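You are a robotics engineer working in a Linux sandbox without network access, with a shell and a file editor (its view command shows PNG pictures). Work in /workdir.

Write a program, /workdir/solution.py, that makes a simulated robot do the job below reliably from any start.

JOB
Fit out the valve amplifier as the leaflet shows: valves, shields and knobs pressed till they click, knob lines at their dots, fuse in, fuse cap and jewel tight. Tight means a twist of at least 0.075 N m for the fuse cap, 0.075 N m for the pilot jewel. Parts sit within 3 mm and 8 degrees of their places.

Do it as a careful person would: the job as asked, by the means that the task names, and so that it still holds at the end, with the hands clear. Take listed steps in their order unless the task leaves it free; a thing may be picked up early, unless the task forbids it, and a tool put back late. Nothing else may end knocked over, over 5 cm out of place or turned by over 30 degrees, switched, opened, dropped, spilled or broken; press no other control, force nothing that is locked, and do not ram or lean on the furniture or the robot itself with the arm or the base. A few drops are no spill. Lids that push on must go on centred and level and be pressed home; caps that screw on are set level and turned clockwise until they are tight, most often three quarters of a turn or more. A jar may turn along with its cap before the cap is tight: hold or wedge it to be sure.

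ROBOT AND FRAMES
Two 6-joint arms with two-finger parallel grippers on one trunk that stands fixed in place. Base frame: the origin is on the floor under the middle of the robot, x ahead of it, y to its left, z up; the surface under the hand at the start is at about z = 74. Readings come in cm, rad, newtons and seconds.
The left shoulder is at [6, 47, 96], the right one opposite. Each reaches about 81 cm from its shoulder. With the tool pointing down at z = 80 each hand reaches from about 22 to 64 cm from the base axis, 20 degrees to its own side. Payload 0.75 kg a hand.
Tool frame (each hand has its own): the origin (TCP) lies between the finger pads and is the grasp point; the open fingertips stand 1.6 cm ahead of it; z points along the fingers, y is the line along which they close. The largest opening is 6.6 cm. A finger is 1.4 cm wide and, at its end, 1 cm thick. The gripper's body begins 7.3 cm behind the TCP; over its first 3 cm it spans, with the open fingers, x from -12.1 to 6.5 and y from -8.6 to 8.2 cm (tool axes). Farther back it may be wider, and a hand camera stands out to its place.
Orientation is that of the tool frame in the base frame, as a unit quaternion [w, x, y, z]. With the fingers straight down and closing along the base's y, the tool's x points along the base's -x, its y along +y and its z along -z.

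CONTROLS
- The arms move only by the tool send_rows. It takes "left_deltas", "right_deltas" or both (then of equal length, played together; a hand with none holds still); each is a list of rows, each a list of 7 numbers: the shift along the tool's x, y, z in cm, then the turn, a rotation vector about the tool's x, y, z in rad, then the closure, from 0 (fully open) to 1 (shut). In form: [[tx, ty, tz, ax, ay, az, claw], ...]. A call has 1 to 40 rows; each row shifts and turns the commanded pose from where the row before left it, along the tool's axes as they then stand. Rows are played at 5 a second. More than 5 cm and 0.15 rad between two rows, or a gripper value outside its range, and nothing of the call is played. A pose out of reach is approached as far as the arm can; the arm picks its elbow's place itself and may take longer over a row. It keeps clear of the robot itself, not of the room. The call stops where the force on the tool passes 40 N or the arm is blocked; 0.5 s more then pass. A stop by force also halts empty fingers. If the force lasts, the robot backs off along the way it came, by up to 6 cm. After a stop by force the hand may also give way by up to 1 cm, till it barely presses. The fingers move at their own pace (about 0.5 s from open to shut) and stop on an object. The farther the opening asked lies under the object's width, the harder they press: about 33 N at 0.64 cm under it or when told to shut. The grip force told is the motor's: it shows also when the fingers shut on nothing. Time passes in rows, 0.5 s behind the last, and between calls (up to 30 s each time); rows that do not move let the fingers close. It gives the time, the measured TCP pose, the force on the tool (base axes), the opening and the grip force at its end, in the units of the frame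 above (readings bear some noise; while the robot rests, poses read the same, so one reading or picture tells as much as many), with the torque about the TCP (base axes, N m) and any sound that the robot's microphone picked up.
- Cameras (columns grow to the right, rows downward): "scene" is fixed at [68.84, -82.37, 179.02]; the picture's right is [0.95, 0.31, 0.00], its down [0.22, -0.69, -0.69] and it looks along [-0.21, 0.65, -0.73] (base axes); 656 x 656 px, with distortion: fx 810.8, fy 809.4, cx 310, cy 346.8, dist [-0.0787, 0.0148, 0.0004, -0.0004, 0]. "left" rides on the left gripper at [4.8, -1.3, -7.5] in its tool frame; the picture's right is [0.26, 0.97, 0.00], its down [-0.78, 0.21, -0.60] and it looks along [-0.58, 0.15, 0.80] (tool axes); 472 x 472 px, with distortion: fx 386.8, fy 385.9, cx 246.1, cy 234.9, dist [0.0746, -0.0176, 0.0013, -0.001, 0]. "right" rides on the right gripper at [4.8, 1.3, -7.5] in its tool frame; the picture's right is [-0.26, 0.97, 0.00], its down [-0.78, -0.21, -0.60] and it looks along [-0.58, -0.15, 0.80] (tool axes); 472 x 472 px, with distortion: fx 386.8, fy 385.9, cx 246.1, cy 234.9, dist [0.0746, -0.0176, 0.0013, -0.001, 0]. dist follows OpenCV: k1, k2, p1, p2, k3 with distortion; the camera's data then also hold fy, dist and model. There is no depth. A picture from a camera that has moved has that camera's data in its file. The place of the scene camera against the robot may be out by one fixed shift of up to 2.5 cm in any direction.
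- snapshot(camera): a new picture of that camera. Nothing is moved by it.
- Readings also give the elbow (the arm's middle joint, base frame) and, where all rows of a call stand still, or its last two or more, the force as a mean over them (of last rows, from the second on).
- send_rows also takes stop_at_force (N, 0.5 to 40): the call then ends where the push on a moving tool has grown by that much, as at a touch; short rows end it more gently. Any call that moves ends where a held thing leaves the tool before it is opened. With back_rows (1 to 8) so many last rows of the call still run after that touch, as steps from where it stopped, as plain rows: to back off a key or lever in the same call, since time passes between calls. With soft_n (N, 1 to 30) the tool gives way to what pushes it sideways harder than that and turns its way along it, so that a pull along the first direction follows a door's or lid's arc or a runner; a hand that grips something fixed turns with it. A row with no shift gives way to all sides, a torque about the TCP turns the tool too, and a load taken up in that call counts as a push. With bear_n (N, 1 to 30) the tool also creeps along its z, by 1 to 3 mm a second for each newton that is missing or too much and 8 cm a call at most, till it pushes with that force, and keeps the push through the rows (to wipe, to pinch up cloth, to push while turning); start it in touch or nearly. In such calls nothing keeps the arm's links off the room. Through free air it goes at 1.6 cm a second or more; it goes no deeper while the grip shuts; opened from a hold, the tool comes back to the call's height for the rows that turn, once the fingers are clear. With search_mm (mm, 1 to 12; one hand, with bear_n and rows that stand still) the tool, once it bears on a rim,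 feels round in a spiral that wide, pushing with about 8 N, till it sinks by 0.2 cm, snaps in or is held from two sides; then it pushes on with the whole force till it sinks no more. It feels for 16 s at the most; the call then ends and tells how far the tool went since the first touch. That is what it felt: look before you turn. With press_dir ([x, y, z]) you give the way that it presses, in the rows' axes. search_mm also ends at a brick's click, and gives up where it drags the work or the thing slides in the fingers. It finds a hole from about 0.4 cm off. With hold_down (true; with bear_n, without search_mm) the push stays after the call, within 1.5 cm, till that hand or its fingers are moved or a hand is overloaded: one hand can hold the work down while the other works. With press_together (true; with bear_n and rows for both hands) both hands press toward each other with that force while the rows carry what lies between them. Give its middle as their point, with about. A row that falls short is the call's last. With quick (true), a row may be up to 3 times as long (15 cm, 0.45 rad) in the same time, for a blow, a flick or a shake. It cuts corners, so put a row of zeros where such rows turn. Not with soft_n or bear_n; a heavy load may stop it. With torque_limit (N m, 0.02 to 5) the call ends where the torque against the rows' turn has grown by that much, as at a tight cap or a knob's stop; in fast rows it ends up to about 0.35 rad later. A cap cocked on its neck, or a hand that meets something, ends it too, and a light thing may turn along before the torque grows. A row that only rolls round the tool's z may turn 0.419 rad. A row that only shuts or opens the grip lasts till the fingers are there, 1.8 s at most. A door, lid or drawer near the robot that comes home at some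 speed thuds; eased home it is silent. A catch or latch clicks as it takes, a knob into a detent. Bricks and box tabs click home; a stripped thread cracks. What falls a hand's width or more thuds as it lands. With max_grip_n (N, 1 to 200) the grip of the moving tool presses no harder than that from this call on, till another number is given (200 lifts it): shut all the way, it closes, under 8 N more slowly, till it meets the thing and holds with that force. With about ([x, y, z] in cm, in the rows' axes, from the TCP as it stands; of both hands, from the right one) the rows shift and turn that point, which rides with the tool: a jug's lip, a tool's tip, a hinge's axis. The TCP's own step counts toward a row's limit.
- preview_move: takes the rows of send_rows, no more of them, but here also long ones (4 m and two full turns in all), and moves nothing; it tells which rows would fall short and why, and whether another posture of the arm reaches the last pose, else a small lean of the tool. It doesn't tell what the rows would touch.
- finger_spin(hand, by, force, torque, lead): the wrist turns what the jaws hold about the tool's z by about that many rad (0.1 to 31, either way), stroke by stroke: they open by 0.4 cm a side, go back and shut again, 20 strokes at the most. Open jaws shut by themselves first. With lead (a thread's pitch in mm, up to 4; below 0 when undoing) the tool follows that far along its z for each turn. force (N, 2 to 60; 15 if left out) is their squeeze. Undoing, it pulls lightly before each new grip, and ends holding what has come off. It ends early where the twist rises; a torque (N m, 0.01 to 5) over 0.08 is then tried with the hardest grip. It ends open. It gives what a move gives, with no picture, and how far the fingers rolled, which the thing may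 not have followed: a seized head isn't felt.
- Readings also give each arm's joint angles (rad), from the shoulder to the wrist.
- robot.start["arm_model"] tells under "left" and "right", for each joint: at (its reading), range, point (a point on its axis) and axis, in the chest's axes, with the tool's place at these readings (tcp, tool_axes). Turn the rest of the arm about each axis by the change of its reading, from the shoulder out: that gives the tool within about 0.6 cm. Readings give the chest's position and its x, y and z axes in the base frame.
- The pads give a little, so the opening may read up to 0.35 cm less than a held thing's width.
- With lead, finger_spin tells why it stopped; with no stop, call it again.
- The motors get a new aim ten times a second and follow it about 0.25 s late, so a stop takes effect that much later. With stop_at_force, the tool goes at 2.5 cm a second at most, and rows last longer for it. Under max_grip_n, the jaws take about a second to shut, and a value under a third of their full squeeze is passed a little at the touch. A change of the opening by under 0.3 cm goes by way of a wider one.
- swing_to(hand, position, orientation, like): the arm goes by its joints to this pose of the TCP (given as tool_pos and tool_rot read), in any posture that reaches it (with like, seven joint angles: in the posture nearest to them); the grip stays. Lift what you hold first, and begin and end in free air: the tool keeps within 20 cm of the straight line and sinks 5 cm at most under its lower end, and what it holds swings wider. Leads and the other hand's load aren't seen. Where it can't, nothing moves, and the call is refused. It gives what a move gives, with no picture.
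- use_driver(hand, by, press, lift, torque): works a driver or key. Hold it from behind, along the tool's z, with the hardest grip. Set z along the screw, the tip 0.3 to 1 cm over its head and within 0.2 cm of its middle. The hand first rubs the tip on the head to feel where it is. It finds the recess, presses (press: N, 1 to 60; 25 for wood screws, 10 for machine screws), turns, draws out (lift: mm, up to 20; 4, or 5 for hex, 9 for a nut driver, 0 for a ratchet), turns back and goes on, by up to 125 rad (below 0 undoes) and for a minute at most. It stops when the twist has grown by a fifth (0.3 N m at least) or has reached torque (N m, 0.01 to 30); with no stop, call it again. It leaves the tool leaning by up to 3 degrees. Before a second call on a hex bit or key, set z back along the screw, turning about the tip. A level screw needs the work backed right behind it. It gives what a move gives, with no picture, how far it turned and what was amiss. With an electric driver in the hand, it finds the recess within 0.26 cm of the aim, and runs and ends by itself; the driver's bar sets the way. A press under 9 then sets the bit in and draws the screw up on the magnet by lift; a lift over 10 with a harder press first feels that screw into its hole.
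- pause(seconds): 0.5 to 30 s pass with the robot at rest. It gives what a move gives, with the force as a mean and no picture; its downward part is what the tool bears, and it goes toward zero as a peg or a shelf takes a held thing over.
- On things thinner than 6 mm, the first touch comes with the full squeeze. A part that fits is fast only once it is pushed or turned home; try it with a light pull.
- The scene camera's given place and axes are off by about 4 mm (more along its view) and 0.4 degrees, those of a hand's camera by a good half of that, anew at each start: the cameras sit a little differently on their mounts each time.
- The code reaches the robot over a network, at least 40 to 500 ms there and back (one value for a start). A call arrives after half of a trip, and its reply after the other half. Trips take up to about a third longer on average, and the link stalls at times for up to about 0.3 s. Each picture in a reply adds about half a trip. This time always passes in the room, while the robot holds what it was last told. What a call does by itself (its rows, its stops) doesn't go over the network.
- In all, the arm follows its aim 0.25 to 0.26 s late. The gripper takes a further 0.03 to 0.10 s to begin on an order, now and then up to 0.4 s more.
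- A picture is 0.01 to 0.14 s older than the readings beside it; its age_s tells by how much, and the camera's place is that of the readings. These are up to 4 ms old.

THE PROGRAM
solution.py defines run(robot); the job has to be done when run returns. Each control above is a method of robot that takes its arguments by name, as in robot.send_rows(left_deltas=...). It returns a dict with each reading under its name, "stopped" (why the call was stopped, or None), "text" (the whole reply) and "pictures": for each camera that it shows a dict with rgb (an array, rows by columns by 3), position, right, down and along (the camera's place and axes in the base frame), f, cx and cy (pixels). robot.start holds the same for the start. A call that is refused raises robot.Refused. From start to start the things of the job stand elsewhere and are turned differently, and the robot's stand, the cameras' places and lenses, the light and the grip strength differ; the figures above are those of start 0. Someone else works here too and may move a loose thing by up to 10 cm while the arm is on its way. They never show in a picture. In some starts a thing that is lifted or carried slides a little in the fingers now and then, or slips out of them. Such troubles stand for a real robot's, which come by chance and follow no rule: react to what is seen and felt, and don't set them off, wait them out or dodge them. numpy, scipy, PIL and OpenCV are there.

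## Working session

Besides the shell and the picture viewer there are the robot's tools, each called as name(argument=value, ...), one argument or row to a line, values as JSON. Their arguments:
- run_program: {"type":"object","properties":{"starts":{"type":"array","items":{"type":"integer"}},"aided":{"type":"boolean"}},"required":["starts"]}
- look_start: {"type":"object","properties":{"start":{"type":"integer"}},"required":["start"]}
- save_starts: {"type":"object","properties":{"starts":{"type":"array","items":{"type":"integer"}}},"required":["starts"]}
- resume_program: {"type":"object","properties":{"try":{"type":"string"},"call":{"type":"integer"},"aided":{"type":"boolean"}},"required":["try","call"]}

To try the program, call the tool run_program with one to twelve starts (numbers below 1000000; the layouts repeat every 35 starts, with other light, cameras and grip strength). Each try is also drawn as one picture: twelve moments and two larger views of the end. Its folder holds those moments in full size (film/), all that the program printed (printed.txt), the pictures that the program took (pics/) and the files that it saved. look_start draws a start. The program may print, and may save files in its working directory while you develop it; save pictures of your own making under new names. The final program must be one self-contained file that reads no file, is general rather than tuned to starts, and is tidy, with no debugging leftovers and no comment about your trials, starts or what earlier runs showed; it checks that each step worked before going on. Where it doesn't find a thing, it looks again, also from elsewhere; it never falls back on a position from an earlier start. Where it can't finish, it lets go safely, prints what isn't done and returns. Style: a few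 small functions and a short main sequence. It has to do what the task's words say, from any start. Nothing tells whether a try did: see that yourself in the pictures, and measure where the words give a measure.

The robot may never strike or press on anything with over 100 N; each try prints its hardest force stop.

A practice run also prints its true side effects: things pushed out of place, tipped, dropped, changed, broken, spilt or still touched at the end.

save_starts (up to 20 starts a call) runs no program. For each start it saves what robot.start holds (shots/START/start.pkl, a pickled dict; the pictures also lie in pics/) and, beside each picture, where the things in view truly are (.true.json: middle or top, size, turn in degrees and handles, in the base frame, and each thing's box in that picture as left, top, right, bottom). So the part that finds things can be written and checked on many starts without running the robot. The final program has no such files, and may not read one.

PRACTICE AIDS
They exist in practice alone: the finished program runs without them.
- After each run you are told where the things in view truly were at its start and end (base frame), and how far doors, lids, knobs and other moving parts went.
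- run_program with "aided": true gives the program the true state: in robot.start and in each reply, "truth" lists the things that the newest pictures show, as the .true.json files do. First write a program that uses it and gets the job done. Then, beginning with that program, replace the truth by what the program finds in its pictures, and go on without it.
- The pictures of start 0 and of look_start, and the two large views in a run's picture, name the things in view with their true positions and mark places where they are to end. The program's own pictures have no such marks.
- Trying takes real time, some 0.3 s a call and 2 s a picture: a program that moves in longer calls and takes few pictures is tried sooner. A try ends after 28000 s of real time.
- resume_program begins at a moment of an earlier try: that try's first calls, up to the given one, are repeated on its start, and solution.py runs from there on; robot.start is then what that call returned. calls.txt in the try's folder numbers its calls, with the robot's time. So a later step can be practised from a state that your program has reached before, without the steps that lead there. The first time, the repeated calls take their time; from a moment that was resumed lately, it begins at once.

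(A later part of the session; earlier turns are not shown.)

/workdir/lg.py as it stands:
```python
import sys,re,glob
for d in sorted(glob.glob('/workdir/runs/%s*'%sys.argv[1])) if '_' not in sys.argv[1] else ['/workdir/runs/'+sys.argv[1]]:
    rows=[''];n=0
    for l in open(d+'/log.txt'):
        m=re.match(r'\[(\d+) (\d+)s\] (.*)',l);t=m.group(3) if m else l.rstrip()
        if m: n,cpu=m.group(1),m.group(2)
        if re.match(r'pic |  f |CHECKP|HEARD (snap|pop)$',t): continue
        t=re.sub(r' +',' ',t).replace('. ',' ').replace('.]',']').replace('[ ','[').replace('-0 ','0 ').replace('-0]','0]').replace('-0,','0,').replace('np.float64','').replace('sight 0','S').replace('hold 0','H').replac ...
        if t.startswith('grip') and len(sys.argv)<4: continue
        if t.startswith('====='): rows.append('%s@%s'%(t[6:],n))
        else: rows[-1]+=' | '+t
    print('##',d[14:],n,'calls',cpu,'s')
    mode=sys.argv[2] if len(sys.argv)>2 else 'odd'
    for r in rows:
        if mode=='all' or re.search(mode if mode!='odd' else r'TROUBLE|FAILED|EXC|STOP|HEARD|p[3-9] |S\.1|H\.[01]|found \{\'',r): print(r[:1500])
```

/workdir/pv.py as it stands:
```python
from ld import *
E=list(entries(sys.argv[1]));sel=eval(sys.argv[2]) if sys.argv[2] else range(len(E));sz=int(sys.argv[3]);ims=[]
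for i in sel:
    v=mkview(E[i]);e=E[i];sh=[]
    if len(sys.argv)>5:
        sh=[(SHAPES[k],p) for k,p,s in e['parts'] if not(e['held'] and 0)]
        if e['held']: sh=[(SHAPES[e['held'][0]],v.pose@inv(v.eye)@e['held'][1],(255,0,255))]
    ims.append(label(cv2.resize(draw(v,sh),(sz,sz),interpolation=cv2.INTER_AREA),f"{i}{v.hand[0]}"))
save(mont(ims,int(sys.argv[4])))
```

run_program(
  starts=[1,34,0],
  aided=true,
)

```text
start 1: the program ran to its end; ended at 491 s after 292 calls; force stops 3, the hardest at 47 N; side effects: amp chassis is still touched; amp power b is still touched; picture: runs/031_start1/film.png
truly, at the start (base frame, cm): amplifier chassis middle [56.4, -23.4, 79.7], turned -48.0 degrees; glass fuse middle [39.6, -3.1, 76.0], turned -45.0 degrees; rectifier valve middle [59.9, 8.2, 78.6], turned -65.0 degrees; power valve middle [41.8, 23.2, 77.9], turned 86.0 degrees; power valve middle [49.8, 7.1, 78.4], turned -45.0 degrees; preamp valve middle [39.0, 4.2, 77.6], turned -45.0 degrees; valve shield middle [36.6, 15.6, 77.1], turned -166.0 degrees; preamp valve middle [43.0, 0.3, 77.6], turned -45.0 degrees; valve shield middle [46.4, 3.7, 78.7], turned -45.0 degrees; preamp valve middle [47.0, -3.7, 77.6], turned -45.0 degrees; valve shield middle [50.3, -0.3, 78.7], turned -45.0 degrees; pointer knob middle [26.4, -9.4, 75.0], turned 122.0 degrees; pointer knob middle [32.8, -9.9, 76.4], turned -45.0 degrees; pointer knob middle [36.8, -13.9, 76.4], turned -45.0 degrees; pointer knob middle [32.2, -2.5, 76.4], turned -45.0 degrees; pointer knob middle [36.2, -6.5, 76.4], turned -45.0 degrees
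truly, at the end (base frame, cm): amplifier chassis middle [56.4, -23.4, 79.7], turned -48.0 degrees; glass fuse middle [39.6, -3.1, 76.0], turned -45.0 degrees; rectifier valve middle [57.8, -16.4, 84.5], turned 172.0 degrees; power valve middle [61.1, -20.1, 83.7], turned 85.0 degrees; power valve middle [64.9, -22.0, 83.1], turned -9.0 degrees; preamp valve middle [39.0, 4.2, 77.6], turned -45.0 degrees; valve shield middle [36.6, 15.6, 77.1], turned -166.0 degrees; preamp valve middle [43.0, 0.3, 77.6], turned -45.0 degrees; valve shield middle [46.4, 3.7, 78.7], turned -45.0 degrees; preamp valve middle [47.0, -3.7, 77.6], turned -45.0 degrees; valve shield middle [50.3, -0.3, 78.7], turned -45.0 degrees; pointer knob middle [32.8, -9.9, 76.4], turned -45.0 degrees; pointer knob middle [32.2, -2.5, 76.4], turned -45.0 degrees; pointer knob middle [36.2, -6.5, 76.4], turned -45.0 degrees; fuse cap middle [33.0, 5.5, 75.1], turned -172.0 degrees; pilot jewel middle [40.2, -10.5, 76.6], turned -45.0 degrees

start 34: the program ran to its end; ended at 4136 s after 2707 calls; force stops 1, the hardest at 40 N; side effects: amp knob3 is still touched; picture: runs/031_start34/film.png
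truly, at the start (base frame, cm): amplifier chassis middle [58.2, -9.3, 79.7], turned -47.0 degrees; glass fuse middle [39.6, 11.0, 76.0], turned -45.0 degrees; rectifier valve middle [64.3, 18.1, 78.6], turned -116.0 degrees; power valve middle [38.5, 31.5, 75.6], turned 43.0 degrees; power valve middle [66.6, 24.0, 77.9], turned -169.0 degrees; preamp valve middle [39.0, 18.4, 77.6], turned -45.0 degrees; valve shield middle [38.8, 26.1, 77.1], turned 155.0 degrees; preamp valve middle [43.0, 14.4, 77.6], turned -45.0 degrees; valve shield middle [46.4, 17.8, 78.7], turned -45.0 degrees; preamp valve middle [47.0, 10.5, 77.6], turned -45.0 degrees; valve shield middle [50.3, 13.9, 78.7], turned -45.0 degrees; pointer knob middle [28.9, 8.2, 76.4], turned -45.0 degrees; pointer knob middle [29.0, 0.0, 75.0], turned -53.0 degrees; pointer knob middle [32.3, -4.0, 74.8], turned 76.0 degrees; pointer knob middle [32.2, 11.6, 76.4], turned -45.0 degrees; pointer knob middle [36.2, 7.6, 76.4], turned -45.0 degrees
truly, at the end (base frame, cm): amplifier chassis middle [57.6, -9.6, 79.7], turned -44.0 degrees; glass fuse middle [49.4, -2.2, 81.2], turned -30.0 degrees; rectifier valve middle [58.6, -2.6, 84.4], turned 169.0 degrees; power valve middle [62.2, -6.1, 83.8], turned -18.0 degrees; power valve middle [65.6, -9.4, 83.7], turned -152.0 degrees; preamp valve middle [54.7, -6.6, 82.7], turned 71.0 degrees; valve shield middle [54.7, -6.6, 82.9], turned -97.0 degrees; preamp valve middle [64.7, -16.4, 82.7], turned -14.0 degrees; valve shield middle [64.7, -16.4, 82.9], turned 69.0 degrees; preamp valve middle [59.7, -11.5, 82.7], turned -13.0 degrees; valve shield middle [59.7, -11.5, 82.9], turned 77.0 degrees; pointer knob middle [28.8, 8.2, 76.4], turned -45.0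 degrees; pointer knob middle [29.0, 0.0, 75.0], turned -53.0 degrees; pointer knob middle [33.8, -6.6, 74.8], turned 79.0 degrees; pointer knob middle [24.1, -37.3, 106.9], turned -52.0 degrees; pointer knob middle [43.2, -14.2, 74.8], turned -59.0 degrees
the shield did not go in; trying again
the cap did not go in; trying again
the cap does not get tight; trying again
the jewel does not get tight; trying again
the fingers missed the jewel; trying again
the fingers missed the jewel; trying again
the fingers missed the jewel; trying again
the fingers missed the jewel; trying again
the knob did not go in; trying again
the knob did not go in; trying again
the knob did not go in; trying again
the knob did not go in; trying again
the hand finds no room at the knob; trying again
the hand finds no room at the knob; trying again
the hand finds no room at the knob; trying again
the hand finds no room at the knob; trying again
the hand finds no room at the knob; trying again
the hand finds no room at the knob; trying again
the hand finds no room at the knob; trying again
the hand finds no room at the knob; trying again
the hand finds no room at the knob; trying again
the hand finds no room at the knob; trying again
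the hand finds no room at the knob; trying again
the hand finds no room at the knob; trying again
the hand finds no room at the knob; trying again
the hand finds no room at the knob; trying again
the hand finds no room at the knob; trying again
the hand finds no room at the knob; trying again
the hand finds no room at the knob; trying again
the hand finds no room at the knob; trying again
the hand finds no room at the knob; trying again
the hand finds no room at the knob; trying again
the hand finds no room at the knob; trying again

start 0: the program ran to its end; ended at 2492 s after 1080 calls; force stops 0; side effects: none; picture: runs/031_start0/film.png
truly, at the start (base frame, cm): amplifier chassis middle [56.0, -10.9, 79.7], turned -50.0 degrees; glass fuse middle [39.6, 11.0, 76.0], turned -45.0 degrees; rectifier valve middle [53.7, 17.3, 79.1], turned -45.0 degrees; power valve middle [34.0, 29.3, 77.9], turned 67.0 degrees; power valve middle [57.6, 26.6, 77.9], turned -97.0 degrees; preamp valve middle [39.0, 18.4, 77.6], turned -45.0 degrees; valve shield middle [37.6, 24.6, 77.1], turned -36.0 degrees; preamp valve middle [43.0, 14.4, 77.6], turned -45.0 degrees; valve shield middle [46.4, 17.8, 78.7], turned -45.0 degrees; preamp valve middle [47.0, 10.5, 77.6], turned -45.0 degrees; valve shield middle [50.3, 13.9, 78.7], turned -45.0 degrees; pointer knob middle [28.8, 8.2, 76.4], turned -45.0 degrees; pointer knob middle [27.8, 1.9, 74.8], turned -121.0 degrees; pointer knob middle [34.6, -4.0, 74.8], turned -149.0 degrees; pointer knob middle [32.2, 11.6, 76.4], turned -45.0 degrees; pointer knob middle [36.2, 7.6, 76.4], turned -45.0 degrees
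truly, at the end (base frame, cm): amplifier chassis middle [55.8, -11.1, 79.7], turned -49.0 degrees; glass fuse middle [39.6, 11.0, 76.0], turned -45.0 degrees; rectifier valve middle [54.9, 8.0, 75.6], turned 116.0 degrees; power valve middle [34.0, 29.3, 77.9], turned 67.0 degrees; power valve middle [63.1, 30.2, 75.6], turned -50.0 degrees; preamp valve middle [39.1, 18.4, 77.6], turned -45.0 degrees; valve shield middle [62.3, -18.3, 82.9], turned -142.0 degrees; preamp valve middle [43.0, 14.4, 77.6], turned -45.0 degrees; valve shield middle [46.6, 17.6, 78.7], turned -40.0 degrees; preamp valve middle [47.0, 10.4, 77.6], turned -45.0 degrees; valve shield middle [50.6, 13.2, 78.7], turned -51.0 degrees; pointer knob middle [28.9, 8.2, 76.4], turned -45.0 degrees; pointer knob middle [27.8, 1.9, 74.8], turned -121.0 degrees; pointer knob middle [34.6, -4.0, 74.8], turned -149.0 degrees; pointer knob middle [32.3, 11.6, 76.4], turned -45.0 degrees; pointer knob middle [36.2, 7.6, 76.4], turned -45.0 degrees
fier was found; trying again
the rectifier is no longer where it was; trying again
the rectifier is no longer where it was; trying again
the power is no longer where it was; trying again
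the power is no longer where it was; trying again
the fingers missed the power; trying again
the power is no longer where it was; trying again
the power is no longer where it was; trying again
the fingers missed the power; trying again
the power is no longer where it was; trying again
the power is no longer where it was; trying again
no way to take the power to its seat; trying again
the hand finds no room at the preamp; trying again
the preamp is no longer where it was; trying again
the preamp is no longer where it was; trying again
the hand finds no room at the preamp; trying again
the preamp is no longer where it was; trying again
the hand finds no room at the preamp; trying again
the preamp is no longer where it was; trying again
the hand finds no room at the preamp; trying again
the preamp is no longer where it was; trying again
the hand finds no room at the preamp; trying again
the fingers missed the preamp; trying again
the hand finds no room at the preamp; trying again
the preamp is no longer where it was; trying again
the preamp is no longer where it was; trying again
the preamp is no longer where it was; trying again
the shield is no longer where it was; trying again
the shield is no longer where it was; trying again
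the shield is no longer where it was; trying again
something is in the way of the shield; trying again
something is in the way of the shield; trying again
something is in the way of the shield; trying again
something is in the way of the shield; trying again
something is in the way of the shield; trying again
something is in the way of the shield; trying again
something is in the way of the shield; trying again
something is in the way of the shield; trying again
something is in the way of the shield; trying again
the shield is no longer where it was; trying again
the shield is no longer where it was; trying again
no way to take the fuse to its seat; trying again
the arm was stopped on its way; trying again
no way to take the cap to its seat; trying again
no way to take the jewel to its seat; trying again
no way to take the knob to its seat; trying again
no way to take the knob to its seat; trying again
no way to take the knob to its seat; trying again
no way to take the knob to its seat; trying again
no way to take the knob to its seat; trying again
```

```bash
cd /workdir; python lg.py 031 "TROUBLE|FAILED|EXC|STOP|HEARD|p[3-9] |S\.1|H\.[01]|found|fuse|cap|jewel|knob"
```

```text
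## 031_start0 1080 calls 602 s
 | found {'rectifier': 1, 'preamp': 1, 'shield': 3, 'cap': 1, 'jewel': 1, 'knob': 5} [('pre', 0.24), ('pow', 0.23), ('pre', 0.23), ('pow', 0.21)]
0 rectifier@50 | searched {'rectifier': 1, 'shield': 3, 'cap': 1, 'knob': 3} [('knob', (0.24),), ('preamp', (0.23),)] | TROUBLE no loose rectifier was found | searched {'shield': 1} [('cap', (0.21),), ('shield', (0.19),)] | 4.4 r38/7.3 | S.20 [2 7 1] | S.21 [2 3 1] | TROUBLE the fingers missed the rectifier | searched {'rectifier': 1, 'shield': 1} [('cap', (0.21),), ('shield', (0.19),)] | TROUBLE no loose rectifier was found | searched {'shield': 1} [('shield', (0.19),), ('rectifier', (0.2),)] | 6.1 r-38/7.3 | sight -0.01 [4 1 -2] | TROUBLE the rectifier is no longer where it was | searched {'shield': 1} [('shield', (0.19),), ('rectifier', (0.21),)] | 5.6 r-45/4.6 | S.03 [2 2 0] | TROUBLE the rectifier is no longer where it was | FAILED
1 power@274 | searched {'shield': 1} [('shield', (0.19),), ('rectifier', (0.24),)] | 6.8 l0/4.3>r30/4.3 | S.08 [-1 1 1] | TROUBLE the power is no longer where it was | searched {} [('power', (0.27),), ('shield', (0.24),)] | 6.8 l0/5.2>r30/4.3 | S.10 [-5 -5 0] | TROUBLE the power is no longer where it was | searched {} [('shield', (0.24),), ('power', (0.26),)] | 4.1 r38/4.3 | S.17 [-7 9 1] | S.19 [1 5 0] | TROUBLE the fingers missed the power | searched {} [('power', (0.26),), ('power', (0.32),)] | 6.9 l0/4.3>r30/4.3 | S.20 [9 -1 1] | S.13 [3 -1 1] | TROUBLE the power is no longer where it was | searched {} [('power', (0.26),), ('power', (0.24),)] | 6.9 l0/6.1>r30/4.3 | S.10 [8 6 0] | TROUBLE the power is no longer where it was | FAILED
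2 power@392 | searched {} [('power', (0.26),), ('power', (0.21),)] | 7.2 l0/4.3>r38/6.1 | S.19 [4 3 -1] | TROUBLE the fingers missed the power | searched {} [('power', (0.21),), ('power', (0.33),)] | 7.1 l0/5.2>r38/6.1 | S.12 [0 -6 0] | TROUBLE the power is no longer where it was | searched {} [('power', (0.21),), ('power', (0.3),)] | 12.3 l-52/6.1>r38/6.1 | S.14 [5 -3 1] | TROUBLE the power is no longer where it was | searched {} [('power', (0.21),), ('power', (0.23),)] | TROUBLE no way to take the power to its seat | FAILED
3 preamp@451 | 6.2 r52/3.9 | S.36 [3 4 -1] e3,-1,0 t0/0 | TROUBLE the hand finds no room at the preamp | 5.6 l0/3.0>r15/3.0 | S.10 [2 -1 -1] e5,-2,-1 t0/0 | TROUBLE the preamp is no longer where it was | searched {} [('power', (0.23),), ('preamp', (0.21), 'e0,-4,0 t0/0')] | 5.6 l0/3.0>r15/3.0 | S.05 [-4 12 0] e-5,8,1 t0/0 | TROUBLE the preamp is no longer where it was | searched {} [('power', (0.23),), ('preamp', (0.2), 'e-1,-6,1 t0/0')] | 6.2 r52/3.9 | S.36 [5 5 0] e3,-1,0 t0/0 | TROUBLE the hand finds no room at the preamp | 5.6 l0/3.0>r15/3.0 | S.09 [2 -2 0] e5,-3,1 t0/0 | TROUBLE the preamp is no longer where it was | FAILED
4 preamp@539 | searched {} [('power', (0.23),), ('preamp', (0.21), 'e-2,-6,1 t0/0')] | 6.2 r52/3.9 | S.31 [4 4 -1] e3,-1,0 t0/0 | TROUBLE the hand finds no room at the preamp | 5.8 l0/3.0>r22/3.0 | S.10 [3 -1 0] e4,-2,0 t0/0 | TROUBLE the preamp is no longer where it was | searched {} [('power', (0.23),), ('preamp', (0.25), 'e-4,-5,1 t0/0')] | 6.2 r52/3.9 | S.54 [5 3 -2] e1,-2,0 t0/0 | TROUBLE the hand finds no room at the preamp | 5.8 l0/3.0>r22/3.0 | S.09 [2 0 -1] e3,-2,-1 t0/0 | TROUBLE the preamp is no longer where it was | searched {} [('power', (0.23),), ('preamp', (0.21),)] | 4.3 r38/3.9 | S.20 [0 5 -1] | TROUBLE the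 hand finds no room at the preamp | FAILED
5 preamp@640 | 4.8 r45/3.9 | S.19 [0 0 0] | TROUBLE the fingers missed the preamp | searched {} [('power', (0.23),), ('preamp', (0.27), 'e-2,-5,1 t0/0')] | 6.2 r52/3.9 | S.39 [4 4 -1] e2,-1,0 t0/0 | TROUBLE the hand finds no room at the preamp | 5.8 l0/3.0>r22/3.0 | S.09 [1 -1 0] e3,-2,0 t0/0 | TROUBLE the preamp is no longer where it was | searched {} [('power', (0.23),), ('preamp', (0.23),)] | 5.8 l0/3.0>r22/3.0 | S.07 [0 5 1] | TROUBLE the preamp is no longer where it was | searched {} [('power', (0.23),), ('preamp', (0.2), 'e-8,-1,1 t0/0')] | 5.8 l0/3.9>r22/3.0 | S.05 [1 4 0] e-8,3,2 t0/0 | TROUBLE the preamp is no longer where it was | FAILED
6 shield@707 | searched {} [('power', (0.23),), ('preamp', (0.24), 'e-6,-10,1 t0/0')] | 5.9 l-8/5.3>r22/3.4 | S.18 [9 -5 -1] e-10,-17,0 t0/0 | S.34 [-1 5 0] e-12,-11,0 t0/0 | S.10 [-4 -2 -2] | TROUBLE the shield is no longer where it was | searched {} [('preamp', (0.24), 'e-6,-10,1 t0/0'), ('shield', (0.22),)] | 5.8 l0/5.3>r22/3.4 | S.05 [-4 -1 1] | TROUBLE the shield is no longer where it was | searched {} [('preamp', (0.24), 'e-6,-10,1 t0/0'), ('shield', (0.2),)] | 9.8 l-82/3.4L>r-52/3.4 | S.06 [1 9 1] | TROUBLE the shield is no longer where it was | searched {} [('preamp', (0.24), 'e-6,-10,1 t0/0'), ('shield', (0.22),)] | 5.8 l0/5.3>r22/3.4 | S.20 [-1 7 0] | S.18 [0 0 0] | H.26 [1 3 1] | TROUBLE something is in the way of the shield | H.23 [0 0 0] | TROUBLE something is in the way of the shield | FAILED
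7 shield@870 | H.23 [1 0 0] | TROUBLE something is in the way of the shield | H.24 [0 0 0] | TROUBLE something is in the way of the shield | H.25 [-4 1 3] | TROUBLE something is in the way of the shield | H.23 [0 0 0] | TROUBLE something is in the way of the shield | H.24 [2 -1 -1] | TROUBLE something is in the way of the shield | FAILED
8 shield@920 | H.24 [-1 0 0] | TROUBLE something is in the way of the shield | H.22 [1 -1 0] | TROUBLE something is in the way of the shield | H.26 [1 -1 0] | 3.4 r22/3.4 | S.09 [5 3 1] | TROUBLE the shield is no longer where it was | searched {} [('preamp', (0.24), 'e-6,-10,1 t0/0'), ('shield', (0.26),)] | 6.0 l8/3.4>r22/3.4 | S.05 [9 -1 0] | TROUBLE the shield is no longer where it was | searched {} [('shield', (0.26),), ('shield', (0.2), 'e0,-2,0 t0/0')] | 3.5 r22/3.4 | S.29 [0 2 0] e1,0,0 t0/0 | H.46 [0 -1 2] e2,0,1 t3/2 | p0 0.04 snap
9 fuse@1040 | TROUBLE no way to take the fuse to its seat | FAILED
10 cap@1042 | 3.6 r30/1.2 | S.18 [2 -4 1] | STOP stopped in row 5 (right hand): the held thing left the tool | TROUBLE the arm was stopped on its way | searched {} [('shield', (0.2), 'e1,0,0 t0/0'), ('cap', (0.2),)] | TROUBLE no way to take the cap to its seat | FAILED
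11 jewel@1065 | TROUBLE no way to take the jewel to its seat | FAILED
12 knob@1067 | TROUBLE no way to take the knob to its seat | FAILED
13 knob@1069 | TROUBLE no way to take the knob to its seat | FAILED
14 knob@1071 | TROUBLE no way to take the knob to its seat | FAILED
15 knob@1073 | TROUBLE no way to take the knob to its seat | FAILED
16 knob@1075 | TROUBLE no way to take the knob to its seat | FAILED | END
## 031_start1 291 calls 63 s
 | found {} [('pre', 0.34), ('kno', 0.33), ('kno', 0.35), ('shi', 0.28)]
## 031_start34 2707 calls 158 s
 | found {} [('kno', 0.3), ('pre', 0.29), ('pre', 0.27), ('pre', 0.25)]
6 shield@358 | 7.1 l52/5.3 | 6.2 l0/4.4>r22/3.4 | S.20 [-1 2 -1] e0,0,0 t0/0 | H.25 [-4 1 4] e-1,2,-1 t4/1 | 3.6 r22/3.4 | S.37 [1 1 1] e4,-1,1 t0/0 | H.31 [1 1 0] e0,0,2 t0/0 | p0 0.97  | p1 0.99  | p2 1.01  | H.33 [0 -1 2] e1,-1,1 t2/1 | p3 0.83  | p4 0.84  | p5 0.06 snap
7 shield@469 | 6.5 l0/4.4>r30/3.4 | S.30 [-1 2 0] e0,0,1 t0/0 | H.30 [-1 1 0] e-2,1,1 t1/1 | 3.8 r30/3.4 | S.34 [-1 2 -1] e2,0,-1 t0/0 | H.38 [0 1 1] e0,0,1 t2/1 | p0 0.89  | p1 0.86  | p2 0.90  | H.37 [0 0 0] e0,0,1 t0/1 | p3 0.96  | p4 0.89  | p5 0.09 snap
8 shield@579 | 6.5 l0/4.4>r30/3.4 | S.25 [-1 2 1] e-1,1,1 t0/0 | H.28 [0 1 1] e-2,1,2 t2/2 | 3.9 r30/3.4 | S.34 [2 1 0] e5,-1,0 t0/0 | H.41 [3 0 1] e0,0,2 t1/1 | p0 0.88  | p1 0.92  | p2 0.88  | H.42 [0 0 0] e0,0,1 t1/2 | p3 0.87  | p4 0.88  | p5 0.85  | H.43 [0 0 0] e0,0,1 t0/1 | p6 0.91  | p7 1.10  | p8 0.88  | H.42 [0 0 0] e0,0,1 t0/1 | p9 0.92  | p10 0.89  | p11 0.89  | TROUBLE the shield did not go in | H.39 [-1 0 1] e0,0,0 t1/1 | 3.9 r30/3.4 | S.31 [-2 0 -1] e0,1,-1 t0/0 | H.40 [-2 2 2] e1,0,1 t2/1 | p0 1.04  | p1 0.88  | p2 0.12 snap
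9 fuse@826 | 4.8 l22/2.6 | S.35 [0 1 0] e0,1,0 t0/0 | H.47 [1 1 -2] e1,-1,1 t1/1 | p0 2.20  | p1 -0.11 
10 cap@871 | 5.1 r38/1.2 | S.47 [-1 0 1] | H.39 [0 0 2] | p0 1.00  | p1 1.04  | p2 0.95  | H.41 [2 -2 -1] | p3 0.78  | p4 0.88  | p5 0.78  | H.43 [0 0 0] | p6 0.80  | p7 0.82  | p8 0.91  | H.42 [1 -1 -1] | p9 0.75  | p10 0.76  | p11 0.81  | TROUBLE the cap did not go in | H.58 [0 0 2] | 4.3 r30/1.2 | S.54 [1 1 -3] | H.43 [-1 3 3] | p0 0.72  | p1 0.44  | pull 0.01 | twists 59 60 60 60 60 60 60 60 60 60 60 60 60 60 60 60 59 3! 59 58 59 17! 58 58 58 59 59 58 58 59 59 59 58 58 59 59 5! 58 59 59 | TROUBLE the cap does not get tight | twists 4! 6! 59 10! 11! 9!
11 jewel@1372 | 4.9 r15/0.9 | S.30 [0 1 0] | H.30 [1 1 -1] | p0 0.43  | pull -0.02 | twists 59 59 60 59 59 59 59 59 60 60 60 60 59 59 2! 59 59 58 58 59 59 59 58 58 58 59 58 59 59 59 59 58 58 59 58 58 58 58 58 59 | TROUBLE the jewel does not get tight | STOP stopped in row 6 (right hand): the force on the tool passed its limit at 40 N (the readings are from after the stop) | STOP stopped in row 15 (right hand): the held thing left the tool | STOP stopped in row 13 (right hand): the held thing left the tool | STOP stopped in row 2 (right hand): the held thing left the tool | TROUBLE the fingers missed the jewel | STOP stopped in row 9 (right hand): the held thing left the tool | TROUBLE the fingers missed the jewel | TROUBLE the fingers missed the jewel | TROUBLE the fingers missed the jewel | FAILED
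12 knob@1924 | 4.9 r22/1.1 | S.38 [1 1 0] e2,0,1 t0/0 | H.45 [3 0 1] e1,-1,1 t1/1 | line -123.0 0.33 | H.45 [0 0 -1] e-1,2,0 t1/2 | p0 1.01  | p1 0.99  | p2 1.01  | H.42 [0 0 0] e0,2,0 t0/2 | p3 1.02  | p4 1.01  | p5 1.00  | H.41 [0 0 0] e0,2,0 t0/3 | p6 0.98  | p7 1.02  | p8 1.00  | H.40 [0 0 0] e0,2,0 t0/2 | p9 1.05  | p10 1.04  | p11 1.04  | TROUBLE the knob did not go in | H.38 [0 0 0] e0,2,0 t0/3 | 4.4 r15/1.1 | S.26 [0 1 0] e2,1,1 t0/0 | H.44 [1 0 2] e1,0,1 t1/1 | line -108.0 0.85 | H.42 [0 0 0] e0,1,0 t1/2 | p0 1.03  | p1 1.01  | p2 1.01  | H.42 [0 0 0] e0,2,0 t0/3 | p3 0.98  | p4 0.97  | p5 0.97  | H.42 [0 0 0] e-1,2,0 t0/3 | p6 0.97  | p7 0.98  | p8 1.01  | H.42 [0 0 0] e0,1,1 t0/2 | p9 0.99  | p10 0.99  | p11 0.96  | TROUBLE the knob did not go in | H.37 [0 0 0] e0,2,0 t0/1 | 3.8 r8/1.1 | S.37 [2 2 -1] e3,1,0 t0/0 | H.38 [0 1 0] e1,-1,1 t1/1 | line 13.0 0.98 | H.31 [0 0 0] e1,0,1 t0/1 | p0 0.98  | p1 0.98  | p2 1.00  | H.30 [0 0 0] e2,0,1 t0/1 | p3 0.98  | p4 0.97  | p5 0.97  | H.31 [0 0 0] e0,0,1 t0/3 | p6 0.97  | p7 1.01  | p8 0.93  | H.32 [0 0 0] e1,0,1 t0/6 | p9 0.92  | p10 0.89  | p11 0.91  | TROUBLE the knob did not go in | H.34 [0 0 0] e1,-1,0 t1/5 | 3.9 r8/1.1 | S.38 [0 0 -1] e2,1,0 t0/0 | H.34 [-2 1 0] e1,0,1 t0/0 | line -87.0 0.97 | H.30 [0 0 0] e1,1,0 t1/0 | p0 0.98  | p1 0.96  | p2 0.96  | H.33 [0 0 0] e1,1,0 t0/2 | p3 0.98  | p4 0.94  | p5 0.87  | H.30 [0 0 0] e1,1,0 t0/8 | p6 -0.09  | p7 -0.15  | p8 -0.36  | H.13 [-1 2 0] e0,2,-3 t1/62 | p9 0.05  | p10
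13 knob@2663 | TROUBLE the hand finds no room at the knob | TROUBLE the hand finds no room at the knob | TROUBLE the hand finds no room at the knob | TROUBLE the hand finds no room at the knob | TROUBLE the hand finds no room at the knob | FAILED
14 knob@2673 | TROUBLE the hand finds no room at the knob | TROUBLE the hand finds no room at the knob | TROUBLE the hand finds no room at the knob | TROUBLE the hand finds no room at the knob | TROUBLE the hand finds no room at the knob | FAILED
15 knob@2683 | TROUBLE the hand finds no room at the knob | TROUBLE the hand finds no room at the knob | TROUBLE the hand finds no room at the knob | TROUBLE the hand finds no room at the knob | TROUBLE the hand finds no room at the knob | FAILED
16 knob@2693 | TROUBLE the hand finds no room at the knob | TROUBLE the hand finds no room at the knob | TROUBLE the hand finds no room at the knob | TROUBLE the hand finds no room at the knob | TROUBLE the hand finds no room at the knob | FAILED | END
```

```bash
cd /workdir && head -32 runs/031_start0/log.txt | cut -c1-150; python pv.py 031_start0 "range(0,24)" 250 6
```

```text
[3 1s] pic 0 right [ 41. -15. 110.] [0.7 0.5 1.  0.  1.5 0.6] 0 []
[5 2s] pic 1 right [ 63. -26. 100.] [ 0.4  0.8  0.8  0.2  1.4 -2.4] 18 [-0.  -0.1  0.   0.1 -0.   0.1]
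[7 3s] pic 2 right [47. -1. 97.] [ 0.9  0.7  1.  -0.3  1.2  2.5] 17 [-0.1 -0.3 -0.9  0.5 -0.6 -0.6]
[9 4s] pic 3 right [ 51. -29.  95.] [ 0.4  0.6  1.2  0.3  1.2 -0.9] 13 [-0.4 -0.3 -0.4  0.2  0.  -0.1]
[11 4s] pic 4 right [ 33. -19.  96.] [ 0.6  0.2  2.2  1.6  0.5 -0.7] 14 [-0.  -0.2 -0.1  0.2 -0.2 -0.1]
[13 5s] pic 5 right [ 49. -17. 101.] [0.5 0.4 1.7 0.8 0.7 1.3] 15 [-0.2 -0.2  0.5  0.  -0.3  0.1]
[16 5s] pic 6 left [30.  4. 98.] [ 1.   0.5  1.5 -0.   0.6  0.7] 6 [ 0.2  0.  -0.1  0.1 -0.2 -0.1]
[18 6s] pic 7 left [ 52.   3. 102.] [ 0.8  0.7  1.  -0.1  0.7 -2.4] 0 [-0.2  0.5 -0.4  0.3  1.7 -1.7]
[20 6s] pic 8 left [52. 14. 97.] [ 0.6  0.8  0.9  0.4  1.1 -1.4] 0 []
[22 6s] pic 9 left [ 39.  -9. 100.] [ 1.   0.8  1.  -0.2  0.7  2.4] 4 [ 0.1 -0.1  0.1  0.1  1.2 -1.3]
[24 6s] pic 10 left [ 46.   3. 101.] [ 0.8  0.8  0.8 -0.2  1.4  2.1] 0 []
[26 7s] pic 11 left [ 32.  -2. 101.] [ 1.   0.7  0.9 -0.1  1.5  2. ] 0 []
[28 7s] pic 12 left [ 49.   7. 102.] [ 0.7  0.7  1.  -0.1  1.1  1.8] 0 []
[30 7s] pic 13 left [ 23.  -5. 101.] [ 1.2  0.7  0.9 -0.1  1.5  1.7] 0 []
[32 9s] pic 14 left [ 41.  30. 100.] [ 0.3  0.4  1.6 -0.   1.5  1.2] 0 []
[34 9s] pic 15 left [ 20.  15. 100.] [ 1.   0.3  1.6 -0.   1.6  1.1] 0 []
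[36 9s] pic 16 left [ 38.  34. 100.] [ 0.4  0.3  1.7 -0.1  1.2  0.1] 0 []
[38 9s] pic 17 left [ 22.  24. 102.] [ 0.9  0.   2.   0.1  1.1 -0.2] 0 []
[40 9s] pic 18 left [ 26.  46. 100.] [ 0.2 -0.2  2.3  0.1  1.1 -1. ] 0 []
[42 9s] pic 19 left [31. 55. 97.] [-0.1 -0.2  2.4  0.   0.6 -1.3] 0 []
[45 10s] pic 20 right [ 41. -15.  97.] [ 0.7  0.8  1.   0.5  1.7 -1. ] 0 []
[48 10s] pic 21 left [ 14.  36. 100.] [ 0.9 -0.4  2.4  0.1  1.1 -0.2] 0 []
[50 10s] pic 22 left [ 53.  39. 103.] [ 0.3  0.5  1.3 -0.3  1.3 -1.3] 0 []
[50 103s] found {'rectifier': 1, 'preamp': 1, 'shield': 3, 'cap': 1, 'jewel': 1, 'knob': 5} [('pre', 0.24), ('pow', 0.23), ('pre', 0.23), ('pow', 0.21
[50 103s] CHECKPOINT s
[50 103s] ===== 0 rectifier
[54 103s] pic 23 left [ 42.  28. 101.] [ 0.6  0.4  1.5  0.1  1.3 -1.1] 0 []
[57 103s] pic 24 right [ 46. -20. 106.] [ 0.6  0.6  0.9  0.1  1.6 -0.1] 16 [-0.3  0.1  0.4 -0.3 -0.2  0.3]
[60 104s] pic 25 left [ 29.  31. 103.] [ 0.5  0.1  1.9 -0.   1.3  0.2] 0 []
[62 104s] pic 26 left [ 51.  13. 100.] [ 0.6  0.8  0.8 -0.1  1.5  1.6] 0 []
[64 104s] pic 27 left [ 44.  29. 100.] [ 0.3  0.5  1.4 -0.   1.5  1.2] 0 []
[66 104s] pic 28 left [ 19.   5. 102.] [ 1.2  0.5  1.3 -0.1  1.4  0.9] 0 []
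```

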